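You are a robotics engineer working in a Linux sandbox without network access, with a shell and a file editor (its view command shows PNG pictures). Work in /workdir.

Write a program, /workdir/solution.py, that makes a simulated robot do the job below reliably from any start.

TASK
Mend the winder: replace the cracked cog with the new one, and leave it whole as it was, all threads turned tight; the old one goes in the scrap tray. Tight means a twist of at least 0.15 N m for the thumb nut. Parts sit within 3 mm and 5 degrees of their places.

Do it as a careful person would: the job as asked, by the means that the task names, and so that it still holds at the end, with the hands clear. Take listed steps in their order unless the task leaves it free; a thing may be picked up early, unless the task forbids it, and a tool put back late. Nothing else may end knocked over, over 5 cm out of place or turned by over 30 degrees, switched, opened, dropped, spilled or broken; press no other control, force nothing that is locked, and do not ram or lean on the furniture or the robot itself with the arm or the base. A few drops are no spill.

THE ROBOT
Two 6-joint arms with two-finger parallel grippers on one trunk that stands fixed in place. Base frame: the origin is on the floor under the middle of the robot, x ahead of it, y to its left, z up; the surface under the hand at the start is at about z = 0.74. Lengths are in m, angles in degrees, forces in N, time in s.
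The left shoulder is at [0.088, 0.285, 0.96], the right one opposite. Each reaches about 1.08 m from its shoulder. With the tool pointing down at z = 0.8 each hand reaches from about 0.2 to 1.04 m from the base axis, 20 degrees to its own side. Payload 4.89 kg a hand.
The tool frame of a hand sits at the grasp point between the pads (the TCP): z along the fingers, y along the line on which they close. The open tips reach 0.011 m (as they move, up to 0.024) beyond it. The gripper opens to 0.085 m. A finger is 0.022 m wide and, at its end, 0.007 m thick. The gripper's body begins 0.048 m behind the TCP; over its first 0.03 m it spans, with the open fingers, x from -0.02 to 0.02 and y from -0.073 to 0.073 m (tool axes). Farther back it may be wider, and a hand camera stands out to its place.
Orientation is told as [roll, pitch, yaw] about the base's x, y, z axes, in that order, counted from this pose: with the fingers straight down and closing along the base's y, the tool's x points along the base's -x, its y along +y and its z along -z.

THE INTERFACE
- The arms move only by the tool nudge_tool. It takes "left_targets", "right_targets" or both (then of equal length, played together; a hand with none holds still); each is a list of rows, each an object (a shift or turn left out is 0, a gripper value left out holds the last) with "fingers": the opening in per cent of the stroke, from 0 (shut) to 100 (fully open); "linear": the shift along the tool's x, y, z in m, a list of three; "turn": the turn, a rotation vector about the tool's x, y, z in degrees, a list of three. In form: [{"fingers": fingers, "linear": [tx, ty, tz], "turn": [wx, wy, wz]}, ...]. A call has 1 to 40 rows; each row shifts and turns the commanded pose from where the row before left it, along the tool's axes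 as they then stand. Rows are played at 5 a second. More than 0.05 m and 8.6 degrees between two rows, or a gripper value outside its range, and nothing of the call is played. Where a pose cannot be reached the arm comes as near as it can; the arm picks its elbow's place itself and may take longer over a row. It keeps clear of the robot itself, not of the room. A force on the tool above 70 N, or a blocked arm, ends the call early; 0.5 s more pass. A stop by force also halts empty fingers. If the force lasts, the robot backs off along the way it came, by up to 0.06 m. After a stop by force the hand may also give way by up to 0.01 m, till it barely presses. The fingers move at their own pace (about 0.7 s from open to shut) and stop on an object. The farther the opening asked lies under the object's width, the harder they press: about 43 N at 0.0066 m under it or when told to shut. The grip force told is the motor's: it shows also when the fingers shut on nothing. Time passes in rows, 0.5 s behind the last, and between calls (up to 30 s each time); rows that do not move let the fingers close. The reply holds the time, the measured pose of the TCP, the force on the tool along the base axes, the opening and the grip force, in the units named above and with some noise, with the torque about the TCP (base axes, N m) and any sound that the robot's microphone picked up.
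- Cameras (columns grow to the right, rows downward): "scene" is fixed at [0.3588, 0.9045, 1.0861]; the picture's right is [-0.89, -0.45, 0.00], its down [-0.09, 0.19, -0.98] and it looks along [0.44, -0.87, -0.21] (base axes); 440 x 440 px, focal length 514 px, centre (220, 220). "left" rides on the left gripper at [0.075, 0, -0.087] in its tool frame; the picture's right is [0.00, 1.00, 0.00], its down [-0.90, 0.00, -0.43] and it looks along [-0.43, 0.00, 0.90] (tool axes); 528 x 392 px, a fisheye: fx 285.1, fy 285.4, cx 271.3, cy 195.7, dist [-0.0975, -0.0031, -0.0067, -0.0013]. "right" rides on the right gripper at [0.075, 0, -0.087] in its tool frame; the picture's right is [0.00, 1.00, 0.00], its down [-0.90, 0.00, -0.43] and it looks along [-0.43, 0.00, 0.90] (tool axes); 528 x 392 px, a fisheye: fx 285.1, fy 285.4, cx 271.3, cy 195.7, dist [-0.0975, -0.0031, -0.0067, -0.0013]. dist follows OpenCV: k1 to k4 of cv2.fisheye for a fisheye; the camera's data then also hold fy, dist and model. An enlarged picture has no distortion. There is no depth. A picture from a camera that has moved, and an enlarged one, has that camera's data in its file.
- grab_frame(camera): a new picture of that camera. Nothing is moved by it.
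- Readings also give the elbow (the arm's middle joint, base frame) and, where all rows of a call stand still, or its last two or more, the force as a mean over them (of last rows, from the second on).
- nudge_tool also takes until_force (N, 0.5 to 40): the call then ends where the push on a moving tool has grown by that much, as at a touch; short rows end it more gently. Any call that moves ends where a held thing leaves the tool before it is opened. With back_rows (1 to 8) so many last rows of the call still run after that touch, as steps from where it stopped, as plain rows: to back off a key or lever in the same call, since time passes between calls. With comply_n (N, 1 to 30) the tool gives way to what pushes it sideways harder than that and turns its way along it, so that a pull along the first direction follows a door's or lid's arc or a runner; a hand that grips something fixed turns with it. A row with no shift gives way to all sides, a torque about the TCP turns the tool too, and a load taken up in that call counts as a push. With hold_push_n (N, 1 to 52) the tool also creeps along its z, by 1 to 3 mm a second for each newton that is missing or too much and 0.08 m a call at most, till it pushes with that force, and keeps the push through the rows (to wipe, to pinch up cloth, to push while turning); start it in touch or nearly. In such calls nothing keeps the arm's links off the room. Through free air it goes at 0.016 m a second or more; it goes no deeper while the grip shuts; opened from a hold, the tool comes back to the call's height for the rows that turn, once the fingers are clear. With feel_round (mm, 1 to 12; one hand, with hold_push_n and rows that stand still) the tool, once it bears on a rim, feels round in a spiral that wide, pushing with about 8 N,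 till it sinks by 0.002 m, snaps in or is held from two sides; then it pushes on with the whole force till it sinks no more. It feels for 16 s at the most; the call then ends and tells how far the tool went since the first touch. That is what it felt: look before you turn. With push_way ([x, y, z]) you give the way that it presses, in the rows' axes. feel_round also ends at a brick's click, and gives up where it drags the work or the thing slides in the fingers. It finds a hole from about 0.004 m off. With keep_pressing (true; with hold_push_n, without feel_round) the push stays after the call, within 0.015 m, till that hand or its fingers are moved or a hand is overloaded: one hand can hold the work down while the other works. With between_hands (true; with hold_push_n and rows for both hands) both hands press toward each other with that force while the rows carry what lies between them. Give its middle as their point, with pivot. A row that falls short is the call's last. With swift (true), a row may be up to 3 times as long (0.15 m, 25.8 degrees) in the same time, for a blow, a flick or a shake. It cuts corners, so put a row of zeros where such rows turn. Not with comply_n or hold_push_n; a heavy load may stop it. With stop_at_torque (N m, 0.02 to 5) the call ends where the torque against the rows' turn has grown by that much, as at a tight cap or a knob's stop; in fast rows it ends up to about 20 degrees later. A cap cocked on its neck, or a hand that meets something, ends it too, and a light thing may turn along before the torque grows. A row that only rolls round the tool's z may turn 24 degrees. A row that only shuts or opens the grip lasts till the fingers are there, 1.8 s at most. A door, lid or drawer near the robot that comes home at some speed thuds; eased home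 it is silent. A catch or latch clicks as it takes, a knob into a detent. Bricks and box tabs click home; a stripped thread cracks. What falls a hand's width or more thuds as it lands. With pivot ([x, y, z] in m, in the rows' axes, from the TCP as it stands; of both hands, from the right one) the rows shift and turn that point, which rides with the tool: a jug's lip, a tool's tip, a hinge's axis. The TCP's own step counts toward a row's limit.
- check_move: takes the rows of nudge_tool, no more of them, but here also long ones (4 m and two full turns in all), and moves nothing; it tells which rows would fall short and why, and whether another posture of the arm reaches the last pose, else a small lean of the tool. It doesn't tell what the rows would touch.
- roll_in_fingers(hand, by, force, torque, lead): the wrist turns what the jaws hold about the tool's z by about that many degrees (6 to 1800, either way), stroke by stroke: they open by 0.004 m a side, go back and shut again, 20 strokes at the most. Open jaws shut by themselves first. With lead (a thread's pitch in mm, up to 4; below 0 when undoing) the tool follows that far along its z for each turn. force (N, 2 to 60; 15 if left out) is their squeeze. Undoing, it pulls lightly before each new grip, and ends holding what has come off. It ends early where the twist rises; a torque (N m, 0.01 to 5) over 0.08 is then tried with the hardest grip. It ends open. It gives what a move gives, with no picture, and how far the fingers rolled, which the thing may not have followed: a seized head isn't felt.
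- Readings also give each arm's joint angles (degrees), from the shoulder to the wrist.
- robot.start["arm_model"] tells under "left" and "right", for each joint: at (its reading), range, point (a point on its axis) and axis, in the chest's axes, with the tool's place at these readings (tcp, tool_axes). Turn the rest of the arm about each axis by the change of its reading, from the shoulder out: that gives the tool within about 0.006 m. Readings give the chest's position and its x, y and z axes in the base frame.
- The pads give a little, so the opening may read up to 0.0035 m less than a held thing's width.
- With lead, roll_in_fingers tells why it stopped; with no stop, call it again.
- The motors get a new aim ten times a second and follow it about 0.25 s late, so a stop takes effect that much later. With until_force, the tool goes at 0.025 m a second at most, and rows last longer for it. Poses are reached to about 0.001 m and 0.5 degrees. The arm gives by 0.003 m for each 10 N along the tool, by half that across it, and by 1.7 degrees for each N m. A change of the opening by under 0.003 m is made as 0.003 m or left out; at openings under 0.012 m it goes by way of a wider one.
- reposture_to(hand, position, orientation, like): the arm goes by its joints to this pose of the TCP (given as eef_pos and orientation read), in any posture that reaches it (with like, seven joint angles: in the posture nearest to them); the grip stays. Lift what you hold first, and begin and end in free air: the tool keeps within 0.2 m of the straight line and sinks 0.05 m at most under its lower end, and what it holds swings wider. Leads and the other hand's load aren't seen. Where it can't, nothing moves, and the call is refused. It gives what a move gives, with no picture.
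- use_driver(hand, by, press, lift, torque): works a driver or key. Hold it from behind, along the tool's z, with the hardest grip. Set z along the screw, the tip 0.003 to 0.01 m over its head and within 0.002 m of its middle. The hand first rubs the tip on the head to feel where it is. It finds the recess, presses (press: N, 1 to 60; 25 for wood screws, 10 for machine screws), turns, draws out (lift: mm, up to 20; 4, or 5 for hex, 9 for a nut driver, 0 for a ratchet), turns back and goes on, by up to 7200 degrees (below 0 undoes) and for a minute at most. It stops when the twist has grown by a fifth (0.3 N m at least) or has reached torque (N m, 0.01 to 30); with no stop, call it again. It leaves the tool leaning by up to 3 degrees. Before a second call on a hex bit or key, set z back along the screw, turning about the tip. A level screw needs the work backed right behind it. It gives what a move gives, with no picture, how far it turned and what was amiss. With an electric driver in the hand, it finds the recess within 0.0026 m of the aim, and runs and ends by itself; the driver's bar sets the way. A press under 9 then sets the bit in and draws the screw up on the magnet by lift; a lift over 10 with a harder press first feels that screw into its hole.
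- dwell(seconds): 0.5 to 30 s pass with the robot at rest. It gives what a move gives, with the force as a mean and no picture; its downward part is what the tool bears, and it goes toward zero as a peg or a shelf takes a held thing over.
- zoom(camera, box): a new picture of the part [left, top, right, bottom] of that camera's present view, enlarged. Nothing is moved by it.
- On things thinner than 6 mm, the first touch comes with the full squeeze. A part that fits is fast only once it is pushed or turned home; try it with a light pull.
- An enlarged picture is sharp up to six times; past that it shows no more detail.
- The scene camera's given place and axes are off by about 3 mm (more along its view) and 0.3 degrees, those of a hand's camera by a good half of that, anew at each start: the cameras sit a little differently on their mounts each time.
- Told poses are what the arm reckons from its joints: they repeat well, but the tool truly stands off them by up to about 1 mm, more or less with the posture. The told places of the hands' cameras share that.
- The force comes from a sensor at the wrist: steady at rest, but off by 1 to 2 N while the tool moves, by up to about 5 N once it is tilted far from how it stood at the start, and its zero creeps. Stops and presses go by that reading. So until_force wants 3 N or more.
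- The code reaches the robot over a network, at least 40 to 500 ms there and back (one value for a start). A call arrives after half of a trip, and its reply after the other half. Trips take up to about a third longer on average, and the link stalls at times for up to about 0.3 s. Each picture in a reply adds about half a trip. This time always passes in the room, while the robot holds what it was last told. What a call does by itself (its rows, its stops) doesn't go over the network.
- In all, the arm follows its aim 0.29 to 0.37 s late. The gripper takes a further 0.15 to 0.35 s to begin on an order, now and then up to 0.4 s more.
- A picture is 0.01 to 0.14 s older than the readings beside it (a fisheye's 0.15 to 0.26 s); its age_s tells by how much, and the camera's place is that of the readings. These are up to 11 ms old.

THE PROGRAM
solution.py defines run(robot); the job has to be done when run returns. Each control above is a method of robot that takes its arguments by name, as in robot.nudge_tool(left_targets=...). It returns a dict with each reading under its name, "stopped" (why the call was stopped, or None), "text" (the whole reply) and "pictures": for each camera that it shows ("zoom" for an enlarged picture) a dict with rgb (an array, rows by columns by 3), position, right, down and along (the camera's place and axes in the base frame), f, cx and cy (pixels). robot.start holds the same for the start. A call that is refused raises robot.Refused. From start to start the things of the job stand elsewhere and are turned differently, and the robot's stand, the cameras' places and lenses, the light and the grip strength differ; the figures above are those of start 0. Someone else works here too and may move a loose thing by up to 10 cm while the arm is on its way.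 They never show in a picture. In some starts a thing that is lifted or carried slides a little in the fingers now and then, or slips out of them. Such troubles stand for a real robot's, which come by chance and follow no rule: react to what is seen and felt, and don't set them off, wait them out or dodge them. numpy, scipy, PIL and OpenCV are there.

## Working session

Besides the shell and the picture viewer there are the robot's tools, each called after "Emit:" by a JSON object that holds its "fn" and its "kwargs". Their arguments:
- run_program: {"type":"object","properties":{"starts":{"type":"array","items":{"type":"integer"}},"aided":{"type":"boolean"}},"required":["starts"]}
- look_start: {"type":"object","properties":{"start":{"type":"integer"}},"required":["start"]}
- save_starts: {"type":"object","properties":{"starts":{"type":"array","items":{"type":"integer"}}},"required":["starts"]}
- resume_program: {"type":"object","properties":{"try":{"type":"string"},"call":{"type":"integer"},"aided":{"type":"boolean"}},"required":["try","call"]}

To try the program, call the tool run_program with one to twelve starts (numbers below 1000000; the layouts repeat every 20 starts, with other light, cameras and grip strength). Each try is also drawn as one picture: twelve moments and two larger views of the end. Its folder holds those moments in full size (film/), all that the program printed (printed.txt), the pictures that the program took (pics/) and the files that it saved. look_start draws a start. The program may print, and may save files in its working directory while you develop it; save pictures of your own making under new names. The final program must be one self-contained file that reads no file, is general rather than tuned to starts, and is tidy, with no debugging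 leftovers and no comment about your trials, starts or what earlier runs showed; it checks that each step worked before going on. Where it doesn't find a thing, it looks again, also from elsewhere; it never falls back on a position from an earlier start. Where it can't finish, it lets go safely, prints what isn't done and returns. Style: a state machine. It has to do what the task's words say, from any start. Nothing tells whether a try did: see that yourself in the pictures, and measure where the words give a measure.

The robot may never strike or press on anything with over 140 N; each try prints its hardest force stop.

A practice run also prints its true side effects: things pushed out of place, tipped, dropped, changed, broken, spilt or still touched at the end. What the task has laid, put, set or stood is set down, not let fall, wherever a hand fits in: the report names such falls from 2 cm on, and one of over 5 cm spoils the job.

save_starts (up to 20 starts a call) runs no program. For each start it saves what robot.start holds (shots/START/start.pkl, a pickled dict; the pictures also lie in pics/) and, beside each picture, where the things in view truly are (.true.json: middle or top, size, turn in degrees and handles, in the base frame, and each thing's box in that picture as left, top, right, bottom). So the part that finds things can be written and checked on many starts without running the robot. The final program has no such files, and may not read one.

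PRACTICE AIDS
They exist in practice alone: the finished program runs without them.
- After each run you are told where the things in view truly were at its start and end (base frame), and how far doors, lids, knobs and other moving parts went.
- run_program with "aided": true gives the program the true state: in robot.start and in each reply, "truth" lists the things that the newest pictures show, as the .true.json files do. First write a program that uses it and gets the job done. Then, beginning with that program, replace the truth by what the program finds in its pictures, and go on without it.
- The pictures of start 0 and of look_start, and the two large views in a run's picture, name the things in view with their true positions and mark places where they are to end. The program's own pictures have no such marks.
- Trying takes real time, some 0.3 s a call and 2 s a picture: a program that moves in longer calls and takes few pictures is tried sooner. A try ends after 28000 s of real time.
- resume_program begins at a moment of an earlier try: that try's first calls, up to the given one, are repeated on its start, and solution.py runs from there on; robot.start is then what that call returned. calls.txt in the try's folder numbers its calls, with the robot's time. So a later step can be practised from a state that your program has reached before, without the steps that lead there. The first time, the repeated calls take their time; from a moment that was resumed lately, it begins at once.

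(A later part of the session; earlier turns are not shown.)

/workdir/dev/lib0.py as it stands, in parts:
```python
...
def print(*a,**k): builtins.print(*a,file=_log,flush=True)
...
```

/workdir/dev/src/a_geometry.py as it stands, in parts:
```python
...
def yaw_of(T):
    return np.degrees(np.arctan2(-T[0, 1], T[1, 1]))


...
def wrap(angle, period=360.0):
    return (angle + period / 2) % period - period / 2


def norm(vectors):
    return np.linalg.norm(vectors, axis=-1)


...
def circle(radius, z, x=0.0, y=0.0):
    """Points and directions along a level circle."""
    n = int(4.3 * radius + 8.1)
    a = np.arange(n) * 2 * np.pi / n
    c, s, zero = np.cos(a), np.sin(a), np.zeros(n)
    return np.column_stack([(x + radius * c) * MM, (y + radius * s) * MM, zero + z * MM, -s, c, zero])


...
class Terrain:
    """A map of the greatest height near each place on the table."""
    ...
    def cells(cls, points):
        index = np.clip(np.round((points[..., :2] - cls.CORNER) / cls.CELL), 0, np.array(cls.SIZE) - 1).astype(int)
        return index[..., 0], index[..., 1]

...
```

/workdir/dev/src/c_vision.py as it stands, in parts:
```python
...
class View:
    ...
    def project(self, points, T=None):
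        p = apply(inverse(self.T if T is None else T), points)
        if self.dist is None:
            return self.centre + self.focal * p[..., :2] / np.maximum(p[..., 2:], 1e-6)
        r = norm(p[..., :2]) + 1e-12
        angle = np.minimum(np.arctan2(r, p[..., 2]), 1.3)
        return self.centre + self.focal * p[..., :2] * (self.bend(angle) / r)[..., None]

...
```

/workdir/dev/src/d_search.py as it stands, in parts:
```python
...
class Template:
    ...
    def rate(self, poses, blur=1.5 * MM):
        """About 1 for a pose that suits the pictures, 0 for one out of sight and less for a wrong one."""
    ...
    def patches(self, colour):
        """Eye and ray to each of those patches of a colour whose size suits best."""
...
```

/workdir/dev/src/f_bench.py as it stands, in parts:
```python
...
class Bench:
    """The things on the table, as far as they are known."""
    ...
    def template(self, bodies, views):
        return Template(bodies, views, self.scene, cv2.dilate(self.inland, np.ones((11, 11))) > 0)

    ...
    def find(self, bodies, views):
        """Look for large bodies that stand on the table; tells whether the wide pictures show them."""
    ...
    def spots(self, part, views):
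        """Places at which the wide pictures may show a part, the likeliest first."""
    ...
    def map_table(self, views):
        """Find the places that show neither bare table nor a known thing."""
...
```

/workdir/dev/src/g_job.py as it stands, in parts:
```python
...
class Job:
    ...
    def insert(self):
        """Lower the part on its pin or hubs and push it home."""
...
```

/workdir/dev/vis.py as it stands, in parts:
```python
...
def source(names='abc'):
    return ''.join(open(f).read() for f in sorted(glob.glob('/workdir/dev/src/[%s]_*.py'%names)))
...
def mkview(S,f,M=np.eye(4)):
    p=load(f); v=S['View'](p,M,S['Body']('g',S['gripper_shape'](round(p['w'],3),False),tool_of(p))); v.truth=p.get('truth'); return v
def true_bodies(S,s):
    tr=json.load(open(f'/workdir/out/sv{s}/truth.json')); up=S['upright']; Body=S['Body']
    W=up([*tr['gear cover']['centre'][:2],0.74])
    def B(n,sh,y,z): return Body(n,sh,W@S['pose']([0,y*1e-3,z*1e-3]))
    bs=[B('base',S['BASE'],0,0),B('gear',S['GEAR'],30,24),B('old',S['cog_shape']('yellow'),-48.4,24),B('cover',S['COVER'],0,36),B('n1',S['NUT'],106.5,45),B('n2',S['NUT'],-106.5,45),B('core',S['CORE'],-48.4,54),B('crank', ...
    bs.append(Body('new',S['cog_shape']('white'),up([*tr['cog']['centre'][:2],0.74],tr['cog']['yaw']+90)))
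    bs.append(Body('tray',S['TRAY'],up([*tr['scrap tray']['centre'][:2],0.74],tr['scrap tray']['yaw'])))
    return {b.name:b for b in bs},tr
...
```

```bash
cd /workdir; cat dev/src/g_job.py
```

```text
# ---------------------------------------------------------------- the job

STEPS = [("take off", "crank"), ("take off", "core"), ("take off", "left nut"), ("take off", "right nut"),
         ("take off", "cover"), ("scrap", "old cog"), ("fit", "new cog"), ("fit", "cover"),
         ("fit", "right nut"), ("fit", "left nut"), ("fit", "core"), ("fit", "crank")]
SCAN = [((0.62, 0.2), 0), ((0.62, -0.05), 0), ((0.76, -0.05), 0), ((0.76, 0.25), 0),
        ((0.55, -0.2), 0), ((0.55, 0.45), 0), ((0.65, -0.1), -60), ((0.7, 0.3), 60)]  # places and yaws to look from
SCAN_Z, MOST_TRIES = 1.05, 30
PITCH, TIGHT = 1 * MM, 0.24  # the nuts' thread, and the twist (N m) that they are given
NUT_PINCH = NUTS.pinches[0]
NUT_OPENING = (NUT_PINCH.width + 12) * MM
CRANK_HUB = 18.5 * MM  # its height


class Job:
    """The state machine.  Each state is a method that returns the next one."""

    def __init__(self, robot):
        self.left, self.right = Arm(robot, "left"), Arm(robot, "right")
        self.arm = self.right
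        self.bench = Bench()
        self.steps = list(STEPS)
        self.task = self.part = self.grasp = None
        self.secured = False  # the step's part has been pushed or turned home
        self.tries = self.inspections = 0

    def run(self):
        state = self.survey
        while state:
            try:
                state = state()
            except Dropped:
                state = self.recover

    # ------------------------------------------------------------ moves that several states make

    def count_try(self):
        self.tries += 1
        if self.tries > MOST_TRIES:
            raise Trouble(f"the tries to {self.task} the {self.part.name} did not work")

    def rise(self, arm):
        arm.move([shifted(arm.aim, max(SCAN_Z - arm.aim[2, 3], 0) * UP)], 0.04)

    def park(self, arm):
        self.rise(arm)
        arm.travel(hand_down((0.42, 0.52 if arm is self.left else -0.52, 1.08)), self.bench.scene, 0.085)

    def use(self, arm):
        if arm is not self.arm:
            self.park(self.arm)
            self.arm = arm

    def overlook(self, place, yaw, z=TABLE_Z + 0.22):
        """Bring the working hand over a place, or as near to that as it gets, and take a wide picture."""
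        arm, place = self.arm, np.array(place[:2])
        for back in np.arange(0, 0.4, 0.03):
            goal = hand_down((*(place + back * unit(arm.chain.points[0, :2] - place)), z), yaw)
            if arm.reaches(goal, self.bench.scene) and arm.reaches(shifted(goal, 0.08 * UP), []):
                break
        arm.travel(goal, self.bench.scene, 0.085, land=False)
        return arm.look()

    def track_down(self, part, views):
        """Look closely, from three sides, at the spots where wide pictures may show a part."""
        spots = self.bench.spots(part, views)[:4]
        if all(norm(part.middle - spot) > 0.02 for spot in spots):
            spots.append(part.middle)
        for spot in spots:
            wide, close = [], []
            for yaw in (-90, 0, 90):
                wide.append(self.overlook(apply(upright(spot, yaw), (-0.04, 0, 0)), yaw))
                close.append(self.arm.look(spot, part.shape.radius + 0.025))
            if self.bench.identify(part, spot, wide, close):
                return True
        return False

    def find_again(self, bodies):
        """Look for a thing round the place where it was, then all over the table; tells whether it is found."""
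        self.use(self.left)
        body = bodies[0]
        for places in ([(body.middle, yaw) for yaw in (-90, 0, 90)], SCAN[:4], SCAN[4:]):
            views = [self.overlook(place, yaw, SCAN_Z - 0.04) for place, yaw in places]
            if self.track_down(body, views) if isinstance(body, Part) else self.bench.find(bodies, views):
                return True
        return False

    def review(self, place, yaw):
        """Look over a place from high up, and follow whatever is no longer where it was."""
        for bodies in self.bench.missing(self.overlook(place, yaw), self.arm):
            if not self.find_again(bodies) and bodies[0] is self.bench.base:
                raise Trouble("the winder was not found")

    def standoff(self):
        """How far back from the grasp the finger tips are well clear of the part."""
        return 0.04 - apply(inverse(self.grasp.T), self.part.shape.points)[:, 2].min()

    def draw_back(self):
        """Open the fingers and take them off the part, along their axis."""
        self.arm.set_fingers(self.grasp.opening)
        self.arm.move([self.arm.along(-self.standoff())])

    # ------------------------------------------------------------ states: finding things

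    def survey(self):
        """Find the things of the job and measure the left hand's camera."""
        bench, views, cog = self.bench, [], self.bench.parts["new cog"]
        self.use(self.left)
        self.rise(self.arm)
        wanted = [bench.winder, [bench.leaflet], [bench.tray]]
        for place, yaw in SCAN:
            views.append(self.overlook(place, yaw, SCAN_Z))
            if len(views) >= 4:
                wanted = [bodies for bodies in wanted if not bench.find(bodies, views[-4:])]
                if not wanted:
                    break
        for bodies in wanted:
            if bodies[0] is not bench.leaflet:
                raise Trouble(f"the {bodies[0].name} was not found")
        bench.map_table(views)
        self.calibrate()
        cog.T = bench.tray.T
        if not (self.track_down(cog, views[:4]) or self.find_again([cog])):
            raise Trouble("the new cog was not found")
        return self.next_step

    def calibrate(self):
        """Find how the camera sits on the hand from pictures of the winder."""
        bench, arm = self.bench, self.arm
        for _ in range(3):
            self.review(bench.base.position, 0)
            pairs = []
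            for place, yaw, y, size in ((0, -0.04), -90, 0.03, 0.07), ((0.02, 0), 0, 0, 0.125), ((0, 0.11), 90, 0.06, 0.07):
                arm.travel(bench.base.T @ hand_down((*place, 0.195), yaw), bench.scene, land=False)
                pairs.append([arm.look(), arm.look(apply(bench.base.T, (0, y, 0.045)), size)])
            if fit_mount(pairs, bench.winder) > 0.55:
                arm.mount = inverse(pairs[0][0].told) @ pairs[0][0].T
                return
        raise Trouble("the winder could not be measured")

    def next_step(self):
        if not self.steps:
            return self.inspect
        self.task, name = self.steps[0]
        self.part, self.tries, self.secured = self.bench.parts[name], 0, False
        return self.locate

    def step_done(self):
        self.steps.pop(0)
        return self.next_step

    def judge(self):
        """Go on to the next step if the part, as just seen, is where it has to end."""
        if self.task == "scrap":
            return self.step_done if self.bench.in_tray(self.part) else self.locate
        return self.step_done if self.secured and self.bench.in_place(self.part) else self.locate

    def taker(self):
        """The arm that is to bring the part to its goal."""
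        over_tray = hand_down(self.bench.tray.position + 0.15 * UP)
        return self.right if self.task == "scrap" and not self.left.reaches(over_tray, []) else self.left

    def choose_grasp(self):
        """Choose the arm and its grasp; tells whether there is one."""
        bench, part = self.bench, self.part
        arms = [self.left] if part.seated else sorted((self.left, self.right), key=lambda arm: arm is not self.taker())
        for upright_only, arm in product((True, False), arms):
            self.grasp = bench.grasp(arm, part, upright_only)
            if self.grasp:
                self.use(arm)
                return True
        return False

    def locate(self):
        """Look at the part from high up, then from just above it."""
        self.count_try()
        bench, part = self.bench, self.part
        if self.choose_grasp():
            self.review(part.middle, lean_and_yaw(part.T @ self.grasp.T)[2])
        if not self.choose_grasp():
            return self.search
        arm, grasp, believed = self.arm, self.grasp, part.T
        arm.travel(believed @ grasp.T @ pose(-self.standoff() * UP), bench.scene, grasp.opening)
        views = [arm.close_up(part)]
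        if part.seated and not bench.measure(bench.winder, [arm.look()] + views):
            return self.search
        if not bench.measure([part], views, (2 if part.seated else 6) * MM):
            return self.search
        if part.seated and part.untouched:
            bench.note_seat(part)
        if not grasp.pinch.along_x and tilt_of(part.T) < 20:
            shift = apply(part.T, grasp.point) - apply(believed, grasp.point)
            grasp.T = inverse(part.T) @ shifted(believed @ grasp.T, shift)
        return self.take

    def search(self):
        """Look for a part that is not where it was thought to be."""
        self.count_try()
        self.use(self.left)
        if self.part.seated:
            self.review(self.bench.base.position, 0)
        if not self.find_again([self.part]):
            raise Trouble(f"the {self.part.name} was not found")
        return self.judge

    def recover(self):
        """The part has slipped out of the fingers."""
        self.part.seated = False
        self.draw_back()
        return self.search

    # ------------------------------------------------------------ states: taking a part

    def take(self):
        """Reach down and shut the fingers on the part."""
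        arm, part = self.arm, self.part
        tool = part.T @ self.grasp.T
        arm.settle(tool @ pose(-(self.standoff() - 8 * MM) * UP))
        if not arm.probe(tool, 6, 5 * MM) and norm(arm.tool[:3, 3] - tool[:3, 3]) > 2 * MM:
            self.draw_back()
            return self.search
        arm.settle(tool)
        arm.set_fingers(0)
        part.untouched = self.secured = False
        if not arm.grips(self.grasp.pinch):
            self.draw_back()
            return self.search
        return self.unscrew if part.seated and part.kind is NUTS else self.lift

    def unscrew(self):
        """Undo a nut by half turns till a light pull takes it off."""
        arm, nut = self.arm, self.part
        for _ in range(20):
            arm.roll(90, -PITCH * (90 - yaw_of(arm.aim)) / 360, 0)
            if not arm.grips(NUT_PINCH):
                return self.recover
            nut.T = arm.tool @ inverse(self.grasp.T)
            if self.above_seat() > 5.2 * MM and not arm.tug():
                nut.T = arm.tool @ inverse(self.grasp.T)
                return self.lift
            arm.roll(-90, 0, NUT_OPENING)
        raise Trouble(f"the {nut.name} does not come off")

    def lift(self):
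        """Draw the part off whatever it sits on."""
        arm, part, point = self.arm, self.part, self.grasp.point
        in_hand = inverse(self.grasp.T)
        off = apply(inverse(arm.tool) @ part.T, point) - apply(in_hand, point)
        arm.hold(part, shifted(in_hand, off * [1, 0, 1]))
        height = part.kind.rise * MM - self.above_seat() + 8 * MM if part.seated else 12 * MM
        part.seated = False
        if not arm.probe(shifted(arm.aim, height * UP), 18 if part.kind is CRANKS else 8, 3 * MM):
            self.draw_back()
            return self.search
        return self.deliver

    def deliver(self):
        """Decide where the held part goes."""
        if self.task == "fit" and self.arm is self.left and self.grasp.upright:
            return self.fit_part
        if self.task == "scrap" and self.bench.tray_place(self.arm, self.grasp) is not None:
            return self.scrap
        return self.put_down

    # ------------------------------------------------------------ states: setting a part down

    def set_down(self, T):
        """From just above, stand the held part at this pose and let go; tells whether it is seen there."""
        arm, part = self.arm, self.part
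        self.bench.measure_grip(arm, self.grasp, [arm.close_up(part)])
        tool = T @ inverse(arm.in_hand)
        arm.move([shifted(tool, 12 * MM * UP)])
        arm.probe(shifted(tool, -8 * MM * UP), 3.5)
        part.T = shifted(T, (part.position - T[:3, 3]) * [1, 1, 0])
        self.draw_back()
        return self.bench.measure([part], [arm.close_up(part)])

    def put_down(self):
        """Stand the part on a free spot of the table: for later, for the other hand or for a better grip."""
        arm, part, bench = self.arm, self.part, self.bench
        wish = part.position
        if self.task == "take off":
            wish = apply(bench.base.T, (0, 0.29, 0) if part.kind is COVERS else (-0.125, part.seat[1, 3], 0))
        place = bench.free_place(arm, self.grasp, wish, self.taker())
        if place is None:
            raise Trouble(f"there is no free place for the {part.name}")
        arm.travel(shifted(place, 0.014 * UP) @ inverse(arm.in_hand), bench.scene)
        if not self.set_down(place):
            return self.search
        return self.step_done if self.task == "take off" else self.locate

    def scrap(self):
        """Stand the old cog in the tray."""
        self.count_try()
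        arm, bench = self.arm, self.bench
        place = bench.tray_place(arm, self.grasp)
        arm.travel(shifted(place, 0.034 * UP) @ inverse(arm.in_hand), bench.scene)
        view = arm.look()
        if not bench.measure([bench.tray], [view], 0.012):
            return self.deliver if bench.find([bench.tray], [view]) else self.put_down
        place = shifted(place, (bench.tray.T - place)[:3, 3] * [1, 1, 0])
        return self.judge if self.set_down(place) else self.search

    # ------------------------------------------------------------ states: fitting a part

    def seated_tool(self, above=0.0):
        """The tool pose with which the held part is so far above its seat."""
        part, period, seat = self.part, self.part.shape.period, self.bench.seat(self.part)
        tool = seat @ inverse(self.arm.in_hand)
        turn = part.kind.yaw - lean_and_yaw(tool)[2]
        return shifted(turned(tool, (turn - (wrap(turn, period) if period else 0)) * UP, seat[:3, 3]), above * UP)

    def above_seat(self):
        """How far the part is above its seat."""
        return (self.part.T - self.bench.seat(self.part))[2, 3]

    def fit_part(self):
        """Hold the part over its seat, measure both and line them up."""
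        self.count_try()
        arm, part, bench, kind = self.arm, self.part, self.bench, self.part.kind
        arm.travel(self.seated_tool((kind.rise + 14) * MM) @ pose((-kind.peek * MM, 0, 0)), bench.scene)
        target = bench.seat(part)[:3, 3] + kind.rise * MM * UP
        views = [arm.look(), arm.look((target + part.position) / 2, min(part.shape.radius + 0.022, 0.09))]
        if not bench.measure(bench.winder, views):
            return self.fit_part if bench.find(bench.winder, views[:1]) else self.put_down
        if not bench.measure_grip(arm, self.grasp, views[1:]) or tilt_of(self.seated_tool()) < 165:
            return self.put_down
        arm.move([self.seated_tool((kind.rise + 9) * MM)])
        arm.settle(self.seated_tool((kind.rise + 3) * MM))
        return self.start_thread if kind is NUTS else self.insert

    def back_off(self):
        """Lift a part that would not go on; every other time it is then gripped anew."""
        self.arm.probe(shifted(self.arm.aim, ((self.part.kind.rise + 10) * MM - self.above_seat()) * UP), 12)
        return self.fit_part if self.tries % 2 == 0 else self.put_down

    def insert(self):
        """Lower the part on its pin or hubs and push it home."""
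        arm, part, kind = self.arm, self.part, self.part.kind
        arm.probe(self.seated_tool(-MM), 5)
        if self.above_seat() > 3.5 * MM:
            arm.play([{}] * 3, hold_push_n=12, feel_round=4)
            arm.aim = arm.tool
        for twist in (4, -8, 12, -16) if kind is NEW_COGS else ():
            if 3.5 * MM < self.above_seat() < 13 * MM:
                arm.move([turned(shifted(arm.aim, MM * UP), twist * UP, part.position)])
                arm.probe(arm.along(self.above_seat() + MM), 5)
        if self.above_seat() > 3.5 * MM:
            return self.back_off
        arm.probe(arm.along(0.01), 8, MM)
        self.draw_back()
        self.secured = True
        return self.snap_home if kind is CRANKS else self.check_seat

    def snap_home(self):
        """Press on the crank's hub with the shut fingers till it snaps in."""
        arm, start = self.arm, self.arm.aim
        above = self.bench.seat(self.part)[:3, 3] + (CRANK_HUB + finger_tip(0) + 8 * MM) * UP
        arm.set_fingers(0)
        arm.settle(hand_down(above, lean_and_yaw(start)[2]))
        arm.probe(arm.along(0.03), 30)
        self.secured = "snap" in arm.text
        arm.move([start])
        arm.set_fingers(self.grasp.opening)
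        return self.check_seat

    def start_thread(self):
        """Set the nut on its stud and give it a first half turn under a light push."""
        arm = self.arm
        arm.probe(self.seated_tool(3 * MM), 3.5, MM)
        centre = apply(arm.tool, arm.in_hand[:3, 3] * [1, 0, 1])
        path = [shifted(turned(arm.aim, -7.5 * k * UP, centre), -min(k / 3, 1 + k / 20) * MM * UP) for k in range(1, 25)]
        arm.play(arm.rows(path, 0.01), stop_at_torque=0.2)
        return self.screw if arm.tug() else self.back_off

    def screw(self):
        """Run the nut down by half turns till it meets the cover."""
        arm, nut, seat = self.arm, self.part, self.bench.seat(self.part)
        height = np.clip(self.above_seat(), 5.5 * MM, 7 * MM)
        arm.set_fingers(NUT_OPENING)
        arm.settle(hand_down(seat[:3, 3] + (height + self.grasp.T[2, 3]) * UP, -90))
        nut.seated = True
        for _ in range(18):
            arm.roll(90, 0, NUT_OPENING)
            sink = np.clip(height, 0, PITCH / 2)
            free = arm.roll(-90, sink, 0, 22.5 if height > 1.7 * MM else 6, stop_at_torque=0.15)
            if not arm.grips(NUT_PINCH):
                return self.recover
            height -= sink
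            nut.T = shifted(seat, height * UP)
            if not free and self.tighten():
                if height > 2.5 * MM:
                    return self.unscrew
                self.draw_back()
                self.secured = True
                return self.check_seat
        self.draw_back()
        return self.search

    def tighten(self):
        """Turn on in small steps; tells whether the twist came up to TIGHT."""
        arm, idle, twists = self.arm, [], []
        arm.roll(30, 0, NUT_OPENING)
        for _ in range(3):
            arm.rest()
            idle.append(arm.moment[2])
        arm.set_fingers(0)
        for _ in range(35):
            arm.play(arm.rows([turned(arm.aim, -2 * UP, arm.aim[:3, 3])], 0.01) + [{}] * 4)
            twists.append(arm.moment[2] - np.mean(idle))
            if sum(twists[-3:]) > 3 * TIGHT:
                return True
        return False

    def seen_in_place(self, part):
        """Whether a close look shows the part on its seat."""
        bench, views = self.bench, [self.arm.look(), self.arm.close_up(part)]
        part.seated = False
        if bench.measure(bench.winder, views):
            part.T = bench.seat(part)
            part.seated = bench.measure([part], views[1:], 3 * MM) and bench.in_place(part)
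        return part.seated

    def check_seat(self):
        return self.judge if self.seen_in_place(self.part) else self.search

    # ------------------------------------------------------------ states: the end

    def inspect(self):
        """Look the finished work over, and take up again what is not as it should be."""
        bench, cog = self.bench, self.bench.parts["old cog"]
        self.use(self.left)
        self.review(bench.tray.position, 0)
        if not bench.in_tray(cog):
            self.steps.append(("scrap", cog.name))
        for part in bench.parts["core"], bench.parts["crank"]:
            self.review(part.middle, part.kind.yaw)
            if not (self.seen_in_place(part) or self.find_again([part]) and bench.in_place(part)):
                self.steps.append(("fit", part.name))
        self.inspections += 1
        if self.steps and self.inspections > 2:
            raise Trouble("things do not stay in their places")
        return self.next_step if self.steps else self.finish

    def finish(self):
        self.park(self.arm)
        return None

    def give_up(self):
        """Set down what is held and take the hands away."""
        arm = self.arm
        with suppress(Trouble, arm.robot.Refused):
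            if arm.held:
                arm.probe(shifted(arm.aim, -0.15 * UP), 4, 4 * MM)
        with suppress(Trouble, arm.robot.Refused):
            arm.set_fingers(arm.opening + 0.012)
            self.park(arm)


def run(robot):
    job = Job(robot)
    try:
        job.run()
    except (Trouble, robot.Refused) as trouble:
        undone = ", ".join(f"{task} the {name}" for task, name in job.steps) or "the last look at the work"
        print(f"Stopped, because {trouble}. Not done: {undone}.")
        job.give_up()
```

```bash
cd /workdir; cat dev/src/z_dev.py; cat dev/vis.py; ls out; ls out/sv0; cat /tmp/t8.py 2>/dev/null | head -60
```

```text
# ================================================================ DEV HOOKS
import json, pickle, time, traceback, base64, zlib
np.set_printoptions(precision=2, suppress=True, linewidth=220)
_log = open("log.txt", "w")
def log(*a): print(*a, file=_log, flush=True)
DEV = dict(calls=0, t=0, pic=0, truth={}, job=None)
OPTS = {}
#OPTS#
class Proxy:
    def __init__(s, r): s._r = r; s.start = r.start; s.Refused = r.Refused
    def __getattr__(s, n):
        f = getattr(s._r, n)
        def g(**k):
            r = f(**k); DEV["calls"] += 1; DEV["t"] = r.get("t", DEV["t"])
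            if r.get("truth"): DEV["truth"] = r["truth"]
            return r
        return g
def ptxt(T): return f"({T[0,3]*1e3:.1f},{T[1,3]*1e3:.1f},{T[2,3]*1e3:.1f}) yaw {yaw_of(T):.1f} tilt {tilt_of(T):.1f}"
def wrapm(cls, name, after):
    f = getattr(cls, name)
    def g(self, *a, **k):
        t = time.process_time(); r = f(self, *a, **k); after(self, r, time.process_time() - t, *a, **k); return r
    g.__name__ = name; setattr(cls, name, g)
def _play(s, r, dt, rows, **o):
    ex = " | ".join(l for l in s.text.split("\n") if l.startswith(("heard", "the left", "the right")))
    if o or s.stopped or ex or OPTS.get("verbose") or len(rows) in (4, 5):
        e = (s.tool - s.aim)[:3, 3] * 1e3
        log(f"      play#{DEV['calls']} {len(rows)} {o or ''} tool {s.tool[:3,3]*1e3} yaw {lean_and_yaw(s.tool)[2]:.1f} e {e} F {s.force} M {s.moment} w {s.opening*1e3:.1f}", (s.stopped or "")[:18], (s.stopped or "")[30:60], ex[:90])
wrapm(Arm, "play", _play)
def _look(s, v, dt, point=None, size=None):
    DEV["pic"] += 1; v.tag = f"p{DEV['pic']:03d}"
    j = DEV["job"]
    d = {k: x for k, x in v.__dict__.items() if k in ("told", "T", "focal", "centre", "dist")}
    cv2.imwrite(v.tag + ".png", v.rgb[:, :, ::-1])
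    pickle.dump(dict(view=d, tool=s.tool, w=float(s.opening), side=s.side, truth=DEV["truth"], state=DEV.get("state"), held=s.held and s.held.name, scene={b.name: (b.T, getattr(b, "seated", None)) for b in j.bench.scene}), open(v.tag + ".pkl", "wb"))
wrapm(Arm, "look", _look)
_fit = fit
def fit(views, bodies, scene, freedom, *a, **k):
    T0 = bodies[0].T; r = _fit(views, bodies, scene, freedom, *a, **k); DEV.setdefault("shares", []).append(round(float(r), 2)); return r
def shares(): r = DEV.get("shares", []); DEV["shares"] = []; return r
def tags(vs): return ",".join(v.tag for v in vs)
wrapm(Bench, "measure", lambda s, r, dt, b, v, *a: log(f"    measure {b[0].name} {tags(v)} {r} {shares()} {ptxt(b[0].T)} {dt:.1f}s"))
wrapm(Bench, "find", lambda s, r, dt, b, v, *a: log(f"    find {b[0].name} {tags(v)} {r} {shares()} {ptxt(b[0].T)} {dt:.1f}s"))
wrapm(Bench, "missing", lambda s, r, dt, v, a: log(f"    missing {v.tag} {[b[0].name for b in r]} {shares()} {dt:.1f}s"))
TN = {"crank": "crank", "core": "yarn core", "left nut": "thumb nut", "right nut": "thumb nut", "cover": "gear cover", "old cog": "cracked cog", "new cog": "cog"}
def truth_of(p):
    c = [t for t in DEV["truth"] if t["name"] == TN[p.name]]
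    return c and (lambda t: f"TRUE {np.array(t['centre'])*1e3} yaw {t['yaw']} tilt {t['tilt']} z {t['foot_top_z']}")(min(c, key=lambda t: norm(np.array(t["centre"]) - p.middle)))
wrapm(Bench, "spots", lambda s, r, dt, p, v: log(f"    spots {p.name} {tags(v)} {[(x*1e3).round().tolist() for x in r]} {truth_of(p)} {dt:.1f}s"))
wrapm(Bench, "identify", lambda s, r, dt, p, spot, w, c: log(f"    identify {p.name} {tags(w)} spot {spot*1e3} {r} {sorted(shares())[::-1][:4]} {ptxt(p.T)} mid {(p.points.min(0)+p.points.max(0))*500} seated {p.seated} {truth_of(p)} {dt:.1f}s"))
wrapm(Bench, "measure_grip", lambda s, r, dt, arm, g, v: log(f"    grip {tags(v)} {r} {shares()} off {ptxt(g.T @ arm.in_hand)} {dt:.1f}s"))
wrapm(Bench, "grasp", lambda s, r, dt, arm, p, u=False: log(f"    grasp {arm.side} {u}", r and (r.pinch.point, r.upright, lean_and_yaw(p.T @ r.T)), f"{dt:.1f}s"))
wrapm(Bench, "free_place", lambda s, r, dt, *a: log(f"    place", r is not None and ptxt(inverse(s.base.T) @ r), f"{dt:.1f}s"))
wrapm(Arm, "tug", lambda s, r, dt: log("    tug", r))
_play0 = Arm.play
def _play_drop(s, rows, **o):
    """simulated slips: open the fingers part way through a carry"""
    import random
    rnd = DEV.setdefault("rnd", random.Random(int(abs(DEV["start"]["left_eef_pos"][0]) * 1e4) + OPTS.get("seed", 0)))
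    p = OPTS.get("drop", 0) * (DEV.get("dropped", {}).get((DEV["job"].task, s.held and s.held.name), 0) < 1)
    if s.held and not o and len(rows) > 4 and DEV.get("state") in ("put_down", "fit_part", "scrap") and rnd.random() < p:
        DEV.setdefault("dropped", {})[DEV["job"].task, s.held.name] = 1
        k = rnd.randrange(min(len(rows), 38) - 1); rows = [dict(r) for r in rows[:k + 3]]; rows[k]["fingers"] = s.per_cent(s.opening + 0.008)
        held = s.held; _play0(s, rows); s.aim = s.tool
        log(f"   INJECT row {k}"); raise Dropped("injected")
    return _play0(s, rows, **o)
Arm.play = _play_drop
def snapshot(j):
    b = j.bench
    arms = {a.side: dict(aim=a.aim, mount=a.mount, held=a.held and a.held.name, in_hand=a.in_hand, grip_width=a.grip_width) for a in (j.left, j.right)}
    return dict(arms=arms, arm=j.arm.side, steps=list(j.steps), task=j.task, part=j.part and j.part.name, tries=j.tries, secured=j.secured, calls=DEV["calls"],
                grasp=j.grasp and (j.part.kind.pinches.index(j.grasp.pinch) if j.grasp.pinch in j.part.kind.pinches else 0, j.grasp.T, j.grasp.upright, j.grasp.play), off=zlib.compress(np.minimum(b.inland/.003,60).astype(np.uint8).tobytes()), untouched={n: p.untouched for n, p in b.parts.items()},
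                scene=[(x.name, x.T, getattr(x, "seat", None), getattr(x, "seated", None)) for x in b.scene], start=DEV["start"])
def restore(j, d):
    b = j.bench; allb = {x.name: x for x in [b.base, b.gear, b.tray, b.leaflet, *b.parts.values()]}
    b.scene = []
    for n, T, seat, seated in d["scene"]:
        x = allb[n]; x.T = T; b.scene.append(x)
        if seat is not None: x.seat, x.seated = seat, seated
    b.inland = np.frombuffer(zlib.decompress(d["off"]), np.uint8).reshape(Terrain.SIZE) * .003; j.secured = d["secured"]
    for n, u in d["untouched"].items(): b.parts[n].untouched = u
    for a in (j.left, j.right):
        e = d["arms"][a.side]; a.aim, a.mount, a.in_hand, a.grip_width = e["aim"], e["mount"], e["in_hand"], e["grip_width"]; a.held = e["held"] and allb[e["held"]]; a.tool = a.aim
    j.arm = getattr(j, d["arm"]); j.steps, j.task, j.tries = d["steps"], d["task"], d["tries"]; j.part = d["part"] and allb[d["part"]]
    if d["grasp"]: j.grasp = Grasp(j.part.kind.pinches[d["grasp"][0]], *d["grasp"][1:])
    DEV["calls"] = d["calls"]
def _jobrun(self):
    DEV["job"] = self; state = self.survey; snaps = {}
    if "resume" in OPTS:
        restore(self, OPTS["resume"]); state = getattr(self, OPTS["resume"]["state"]); self.arm.rest()
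    while state:
        DEV["state"] = state.__name__
        log(f"[#{DEV['calls']} t{DEV['t']:.0f}] {state.__name__} {self.task} {self.part and self.part.name} {self.arm.side} tries {self.tries}")
        snaps[DEV["calls"]] = dict(snapshot(self), state=state.__name__); pickle.dump(snaps, open("snaps.pkl", "wb"))
        try:
            h = OPTS.get("hook") and OPTS["hook"](self, state.__name__)
            if h == "stop": return
            state = h or state()
        except Dropped as e:
            log("   DROPPED", e, ptxt(self.part.T)); state = self.recover
    log("FINISHED", f"t{DEV['t']:.0f}")
Job.run = _jobrun
_run = run
def run(robot):
    p = Proxy(robot)
    if "resume" in OPTS: p.start = OPTS["resume"]["start"]
    DEV["start"] = {k: x for k, x in p.start.items() if k not in ("pictures", "truth")}
    DEV["start"]["pictures"] = {c: dict(p.start["pictures"][c], rgb=np.zeros((392, 528, 0), np.uint8)) for c in ("left", "right")}
    try: _run(p)
    except Exception:
        log(traceback.format_exc()); print(traceback.format_exc()[-600:])
import json,glob,sys,os,pickle
import numpy as np,cv2
def source(names='abc'):
    return ''.join(open(f).read() for f in sorted(glob.glob('/workdir/dev/src/[%s]_*.py'%names)))
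def load(f):
    f=f[:-4] if f.endswith('.png') else f
    p=json.load(open(f+'.json')); p['rgb']=cv2.imread(f+'.png')[:,:,::-1]; return p
def draw(S,view,bodies,scene,name,sc=1):
    im=cv2.resize(view.rgb[:,:,::-1],None,fx=sc,fy=sc,interpolation=cv2.INTER_CUBIC).copy()
    P,n=S['visible_edges'](view,bodies,scene,most=5000)
    for (u,v),k in zip((view.project(P)+.5)*sc-.5,n):
        cv2.circle(im,(int(u*16),int(v*16)),14,(255,0,255),-1,cv2.LINE_AA,4)
    if name: cv2.imwrite(name,im)
    return im
def tool_of(p):
    from scipy.spatial.transform import Rotation
    T=np.eye(4); T[:3,:3]=Rotation.from_euler('xyz',p['ori'],degrees=True).as_matrix()@np.diag([-1,1,-1]); T[:3,3]=p['pos']; return T
def mkview(S,f,M=np.eye(4)):
    p=load(f); v=S['View'](p,M,S['Body']('g',S['gripper_shape'](round(p['w'],3),False),tool_of(p))); v.truth=p.get('truth'); return v
def true_bodies(S,s):
    tr=json.load(open(f'/workdir/out/sv{s}/truth.json')); up=S['upright']; Body=S['Body']
    W=up([*tr['gear cover']['centre'][:2],0.74])
    def B(n,sh,y,z): return Body(n,sh,W@S['pose']([0,y*1e-3,z*1e-3]))
    bs=[B('base',S['BASE'],0,0),B('gear',S['GEAR'],30,24),B('old',S['cog_shape']('yellow'),-48.4,24),B('cover',S['COVER'],0,36),B('n1',S['NUT'],106.5,45),B('n2',S['NUT'],-106.5,45),B('core',S['CORE'],-48.4,54),B('crank',S['CRANK'],30,55)]
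    bs.append(Body('new',S['cog_shape']('white'),up([*tr['cog']['centre'][:2],0.74],tr['cog']['yaw']+90)))
    bs.append(Body('tray',S['TRAY'],up([*tr['scrap tray']['centre'][:2],0.74],tr['scrap tray']['yaw'])))
    return {b.name:b for b in bs},tr
def pic(S,f):
    """a logged picture: view, bodies dict, record"""
    d=pickle.load(open(f+'.pkl','rb')); V=S['View']; v=V.__new__(V); v.__dict__.update(d['view']); v.rgb=np.ascontiguousarray(cv2.imread(f+'.png')[:,:,::-1])
    v._slopes={}; v._hsv=None; v.tag=os.path.basename(f); v.gripper=S['Body']('g',S['gripper_shape'](round(d['w'],3),False),d['tool'])
    b=S['Bench'](); allb={x.name:x for x in [b.base,b.gear,b.tray,b.leaflet,*b.parts.values()]}
    for n,(T,seated) in d['scene'].items():
        n={'base':'winder'}.get(n,n); allb[n].T=T; b.scene.append(allb[n])
        if seated is not None: allb[n].seated=seated
    return v,b,allb,d
all_left0.png
all_left1.png
all_right0.png
all_right1.png
all_scene0.png
all_scene1.png
dims.json
m.png
m2.png
summ.txt
sv0
sv1
sv10
sv11
sv12
sv13
sv14
sv15
sv16
sv17
sv18
sv19
sv2
sv3
sv4
sv5
sv6
sv7
sv8
sv9
c0w.json
c0w.png
c0z.json
c0z.png
c1w.json
c1w.png
c1z.json
c1z.png
c2w.json
c2w.png
c2z.json
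c2z.png
calls.txt
film
film.png
gw.json
gw.png
gz.json
gz.png
log.txt
o0w.json
o0w.png
o1w.json
o1w.png
o2w.json
o2w.png
o3w.json
o3w.png
pics
printed.txt
solution.py
truth.json
import sys,time; sys.path.insert(0,'dev')
from vis import *
exec(source('abcdefg')); S=globals()
np.set_printoptions(precision=2,suppress=True,linewidth=200)
class R: pass
for s in map(int,sys.argv[1:]):
    r=R(); r.start=pickle.load(open(f'shots/{s}/start.pkl','rb'))
    j=Job(r); b=j.bench; bs,tr=true_bodies(S,s)
    carry(b.winder,bs['base'].T); b.tray.T=bs['tray'].T; b.parts['new cog'].T=bs['new'].T
    t=tr['leaflet']; b.leaflet.T=upright([*t['centre'][:2],0.74],t['yaw']+90)@pose([-0.098,0,0])@LEAFLET_LEAN
    b.scene=b.winder+[b.tray,b.leaflet,b.parts['new cog']]
    V=[mkview(S,f'out/sv{s}/o{i}w') for i in range(4)]; b.map_table(V)
    out=f'{s} scan {[j.left.reaches(hand_down((*p,SCAN_Z),y),b.scene)*1 for p,y in SCAN]}'; t0=time.time()
    for j.task,n in STEPS:
        p=j.part=b.parts[n]
        g=None
        for arm in ([j.left] if p.seated else [j.left,j.right]):
            g=b.grasp(arm,p,True)
            if g: break
        if g is None: out+=f' {n}:NOGRASP'; continue
        if j.task=='fit':
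            out+=f' {n[:7]}:{arm.side[0]}{lean_and_yaw(p.T@g.T)[2]:.0f}'; p.T=b.seat(p); p.seated=True; continue
        arm.aim=arm.tool=p.T@g.T; arm.hold(p,inverse(g.T)); p.seated=False
        if j.task=='scrap':
            T=b.tray_place(arm,g); out+=f' tray:{T is not None},{j.taker().side}'; T=b.tray.T
        else:
            T=b.free_place(arm,g,apply(b.base.T,(0, 0.29, 0) if p.kind is COVERS else (-0.125, p.seat[1, 3], 0)),j.left)
            W=inverse(b.base.T)@T; out+=f' {n[:4]}({W[0,3]*1e3:.0f},{W[1,3]*1e3:.0f},{yaw_of(W):.0f})'
        p.T=T; arm.held=None
    print(out,f'{time.time()-t0:.0f}s',flush=True)
    if s==0: cv2.imwrite('/tmp/m.png',(b.off_table*100+np.clip((Terrain(b.scene,0).heights-.74)*2000,0,150)).astype(np.uint8)[::-1,::-1])
```

```bash
cd /workdir; cat > /tmp/h1.py <<'E'
import sys,time; sys.path.insert(0,'dev')
from vis import *
exec(source('abcdefg')); S=globals()
np.set_printoptions(precision=2,suppress=True,linewidth=200)
_fit=fit; SH=[]
def fit(*a,**k):
    r=_fit(*a,**k); SH.append(round(float(r),2)); return r
for s in map(int,sys.argv[1:]):
    b=Bench(); bs,tr=true_bodies(S,s)
    V=[mkview(S,f'out/sv{s}/o{i}w') for i in range(4)]
    out=f'{s}'; t0=time.time()
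    for bodies,tn in ((b.winder,'base'),([b.leaflet],None),([b.tray],'tray')):
        SH.clear(); r=b.find(bodies,V)
        out+=f' | {bodies[0].name} {r} {SH}'
        if tn: out+=f" e {norm((bodies[0].T-bs[tn].T)[:2,3])*1e3:.1f} {wrap(yaw_of(bodies[0].T)-yaw_of(bs[tn].T),bodies[0].shape.period):.1f}"
    b.map_table(V)
    sp=b.spots(b.parts['new cog'],V)
    out+=f" | cog {[round(norm((x-bs['new'].middle))*1e3) for x in sp]}"
    print(out,f'{time.time()-t0:.0f}s',flush=True)
E
export OMP_NUM_THREADS=1 OPENBLAS_NUM_THREADS=1; (python3 /tmp/h1.py 0 1 2 3 4 5 6 7 8 9 > /tmp/h1a.txt 2>&1 &  python3 /tmp/h1.py 10 11 12 13 14 15 16 17 18 19 > /tmp/h1b.txt 2>&1; wait); cat /tmp/h1a.txt /tmp/h1b.txt
```

```text
0 | winder True [0.49, 0.19] e 1.2 0.1 | leaflet True [0.9] | tray True [0.39] e 2.5 -0.5 | cog [4, 390] 22s
1 | winder True [0.56, 0.2] e 1.8 -0.1 | leaflet True [0.95] | tray True [0.42] e 0.8 -0.6 | cog [348, 4] 17s
2 | winder True [0.72, 0.23] e 1.9 0.1 | leaflet True [0.86, 0.57] | tray True [0.6] e 0.6 0.0 | cog [288] 21s
3 | winder True [0.56, 0.16] e 1.7 0.1 | leaflet True [0.87, 0.66] | tray True [0.47] e 5.5 -0.9 | cog [4] 18s
4 | winder True [0.45, 0.17] e 2.8 -0.1 | leaflet True [0.82] | tray True [0.48] e 3.0 0.3 | cog [7, 606] 14s
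5 | winder True [0.68, 0.22, 0.21] e 0.7 0.1 | leaflet True [0.97] | tray True [0.47] e 1.6 -1.0 | cog [7] 17s
6 | winder True [0.66, 0.2] e 2.7 -0.0 | leaflet True [0.97] | tray True [0.5] e 1.5 -0.1 | cog [303] 16s
7 | winder True [0.47, 0.18] e 3.1 -0.0 | leaflet True [0.87] | tray True [0.45, 0.22] e 7.3 -1.1 | cog [744, 476, 5] 16s
8 | winder True [0.65, 0.21] e 0.6 0.0 | leaflet True [0.97] | tray True [0.52] e 3.3 -0.7 | cog [4] 16s
9 | winder True [0.6] e 1.7 -0.1 | leaflet True [0.96] | tray True [0.59] e 4.9 -0.8 | cog [3] 16s
10 | winder True [0.71, 0.24] e 1.7 -0.1 | leaflet True [0.96] | tray True [0.56] e 1.9 -0.6 | cog [359, 349] 20s
11 | winder True [0.55, 0.15] e 2.5 -0.1 | leaflet True [0.92] | tray True [0.48] e 1.2 -1.3 | cog [8] 12s
12 | winder True [0.51, 0.17] e 3.8 0.1 | leaflet True [0.9] | tray True [0.49] e 2.1 -0.6 | cog [6] 18s
13 | winder True [0.67] e 2.2 0.1 | leaflet True [0.98] | tray True [0.51] e 3.6 0.1 | cog [7] 18s
14 | winder True [0.62, 0.23] e 2.5 -0.1 | leaflet True [0.82] | tray True [0.53] e 1.2 -0.8 | cog [8, 330] 17s
15 | winder True [0.51, 0.18] e 1.8 0.1 | leaflet True [0.8] | tray True [0.49] e 9.6 -0.3 | cog [6] 15s
16 | winder True [0.62, 0.2] e 4.0 0.1 | leaflet True [0.89] | tray True [0.56] e 5.7 -0.7 | cog [695, 677, 3] 15s
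17 | winder True [0.6, 0.2, 0.16] e 1.9 0.0 | leaflet True [0.95] | tray True [0.39] e 1.5 -0.8 | cog [4] 16s
18 | winder True [0.63, 0.18] e 3.0 0.0 | leaflet True [0.83] | tray True [0.53] e 4.0 -1.1 | cog [7, 311] 14s
19 | winder True [0.65, 0.22] e 3.0 -0.0 | leaflet True [0.98] | tray True [0.47] e 2.6 -0.7 | cog [4, 870, 488] 20s
```

```bash
cd /workdir; cat > /tmp/h2.py <<'E'
import sys,time; sys.path.insert(0,'dev')
from vis import *
exec(source('abcdefg')); S=globals()
np.set_printoptions(precision=2,suppress=True,linewidth=200)
rows=[]
for s in map(int,sys.argv[1:]):
    b=Bench(); bs,tr=true_bodies(S,s)
    V=[mkview(S,f'out/sv{s}/o{i}w') for i in range(4)]
    for bodies in (b.winder,[b.leaflet],[b.tray]): b.find(bodies,V)
    b.map_table(V)
    cog=b.parts['new cog']
    t=b.template([cog],V)
    print(s,bs['new'].middle,'inland',b.inland[Terrain.cells(bs['new'].middle)],'rate true',t.rate(bs['new'].T[None]),'sizes',t.sizes)
    for e,r in t.patches('white'):
        p=e+r*(0.76-e[2])/r[2]; print('   patch',p*1e3)
    a=[];c=[]
    for v,m in zip(V,t.maps):
        im=v.rgb[:,:,::-1].copy(); uv=v.project(bs['new'].middle).astype(int); cv2.circle(im,tuple(uv.tolist()),30,(255,0,255),1)
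        a.append(im); c.append(cv2.cvtColor(np.clip((m['white']+.6)*159,0,255).astype(np.uint8),cv2.COLOR_GRAY2BGR))
    rows+=[np.hstack(a),np.hstack(c)]
cv2.imwrite('/tmp/m.png',cv2.resize(np.vstack(rows),None,fx=.75,fy=.75,interpolation=cv2.INTER_AREA))
E
python3 /tmp/h2.py 2 6 10
```

```text
2 [0.48 0.14 0.76] inland 0.057 rate true [0.21] sizes {np.str_('white'): np.float64(0.03659820448367066)}
   patch [766.43 173.61 760.  ]
   patch [763.06 161.36 760.  ]
   patch [720.14 705.51 760.  ]
   patch [760.02 168.06 760.  ]
   patch [771.51 172.   760.  ]
   patch [ 453.33 -307.47  760.  ]
   patch [450.24 -59.61 760.  ]
   patch [1145.95 -706.31  760.  ]
   patch [ 767.98 -251.03  760.  ]
   patch [476.73 132.71 760.  ]
   patch [478.26 131.31 760.  ]
   patch [987.75  -6.53 760.  ]
6 [0.5  0.05 0.76] inland 0.098990686 rate true [0.22] sizes {np.str_('white'): np.float64(0.03659820448367066)}
   patch [ 453.74 -310.38  760.  ]
   patch [452.96 -58.15 760.  ]
   patch [720.45 700.99 760.  ]
   patch [762.95 159.82 760.  ]
   patch [771.47 169.6  760.  ]
   patch [761.91 173.64 760.  ]
   patch [770.59 178.11 760.  ]
   patch [1141.92 -697.47  760.  ]
   patch [494.35  47.32 760.  ]
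   patch [493.55  47.41 760.  ]
   patch [ 752.98 -239.49  760.  ]
   patch [ 713.74 -517.84  760.  ]
10 [ 0.56 -0.03  0.76] inland 0.212907 rate true [0.3] sizes {np.str_('white'): np.float64(0.03659820448367066)}
   patch [769.17 266.02 760.  ]
   patch [ 456.05 -354.05  760.  ]
   patch [764.7  260.83 760.  ]
   patch [ 996.98 -738.16  760.  ]
   patch [766.41 255.63 760.  ]
   patch [769.42 232.15 760.  ]
   patch [1187.64 -747.45  760.  ]
   patch [1088.99 -725.42  760.  ]
   patch [ 515.41 -418.56  760.  ]
   patch [559.14 -34.96 760.  ]
   patch [449.62 -89.88 760.  ]
   patch [799.32 484.89 760.  ]
```

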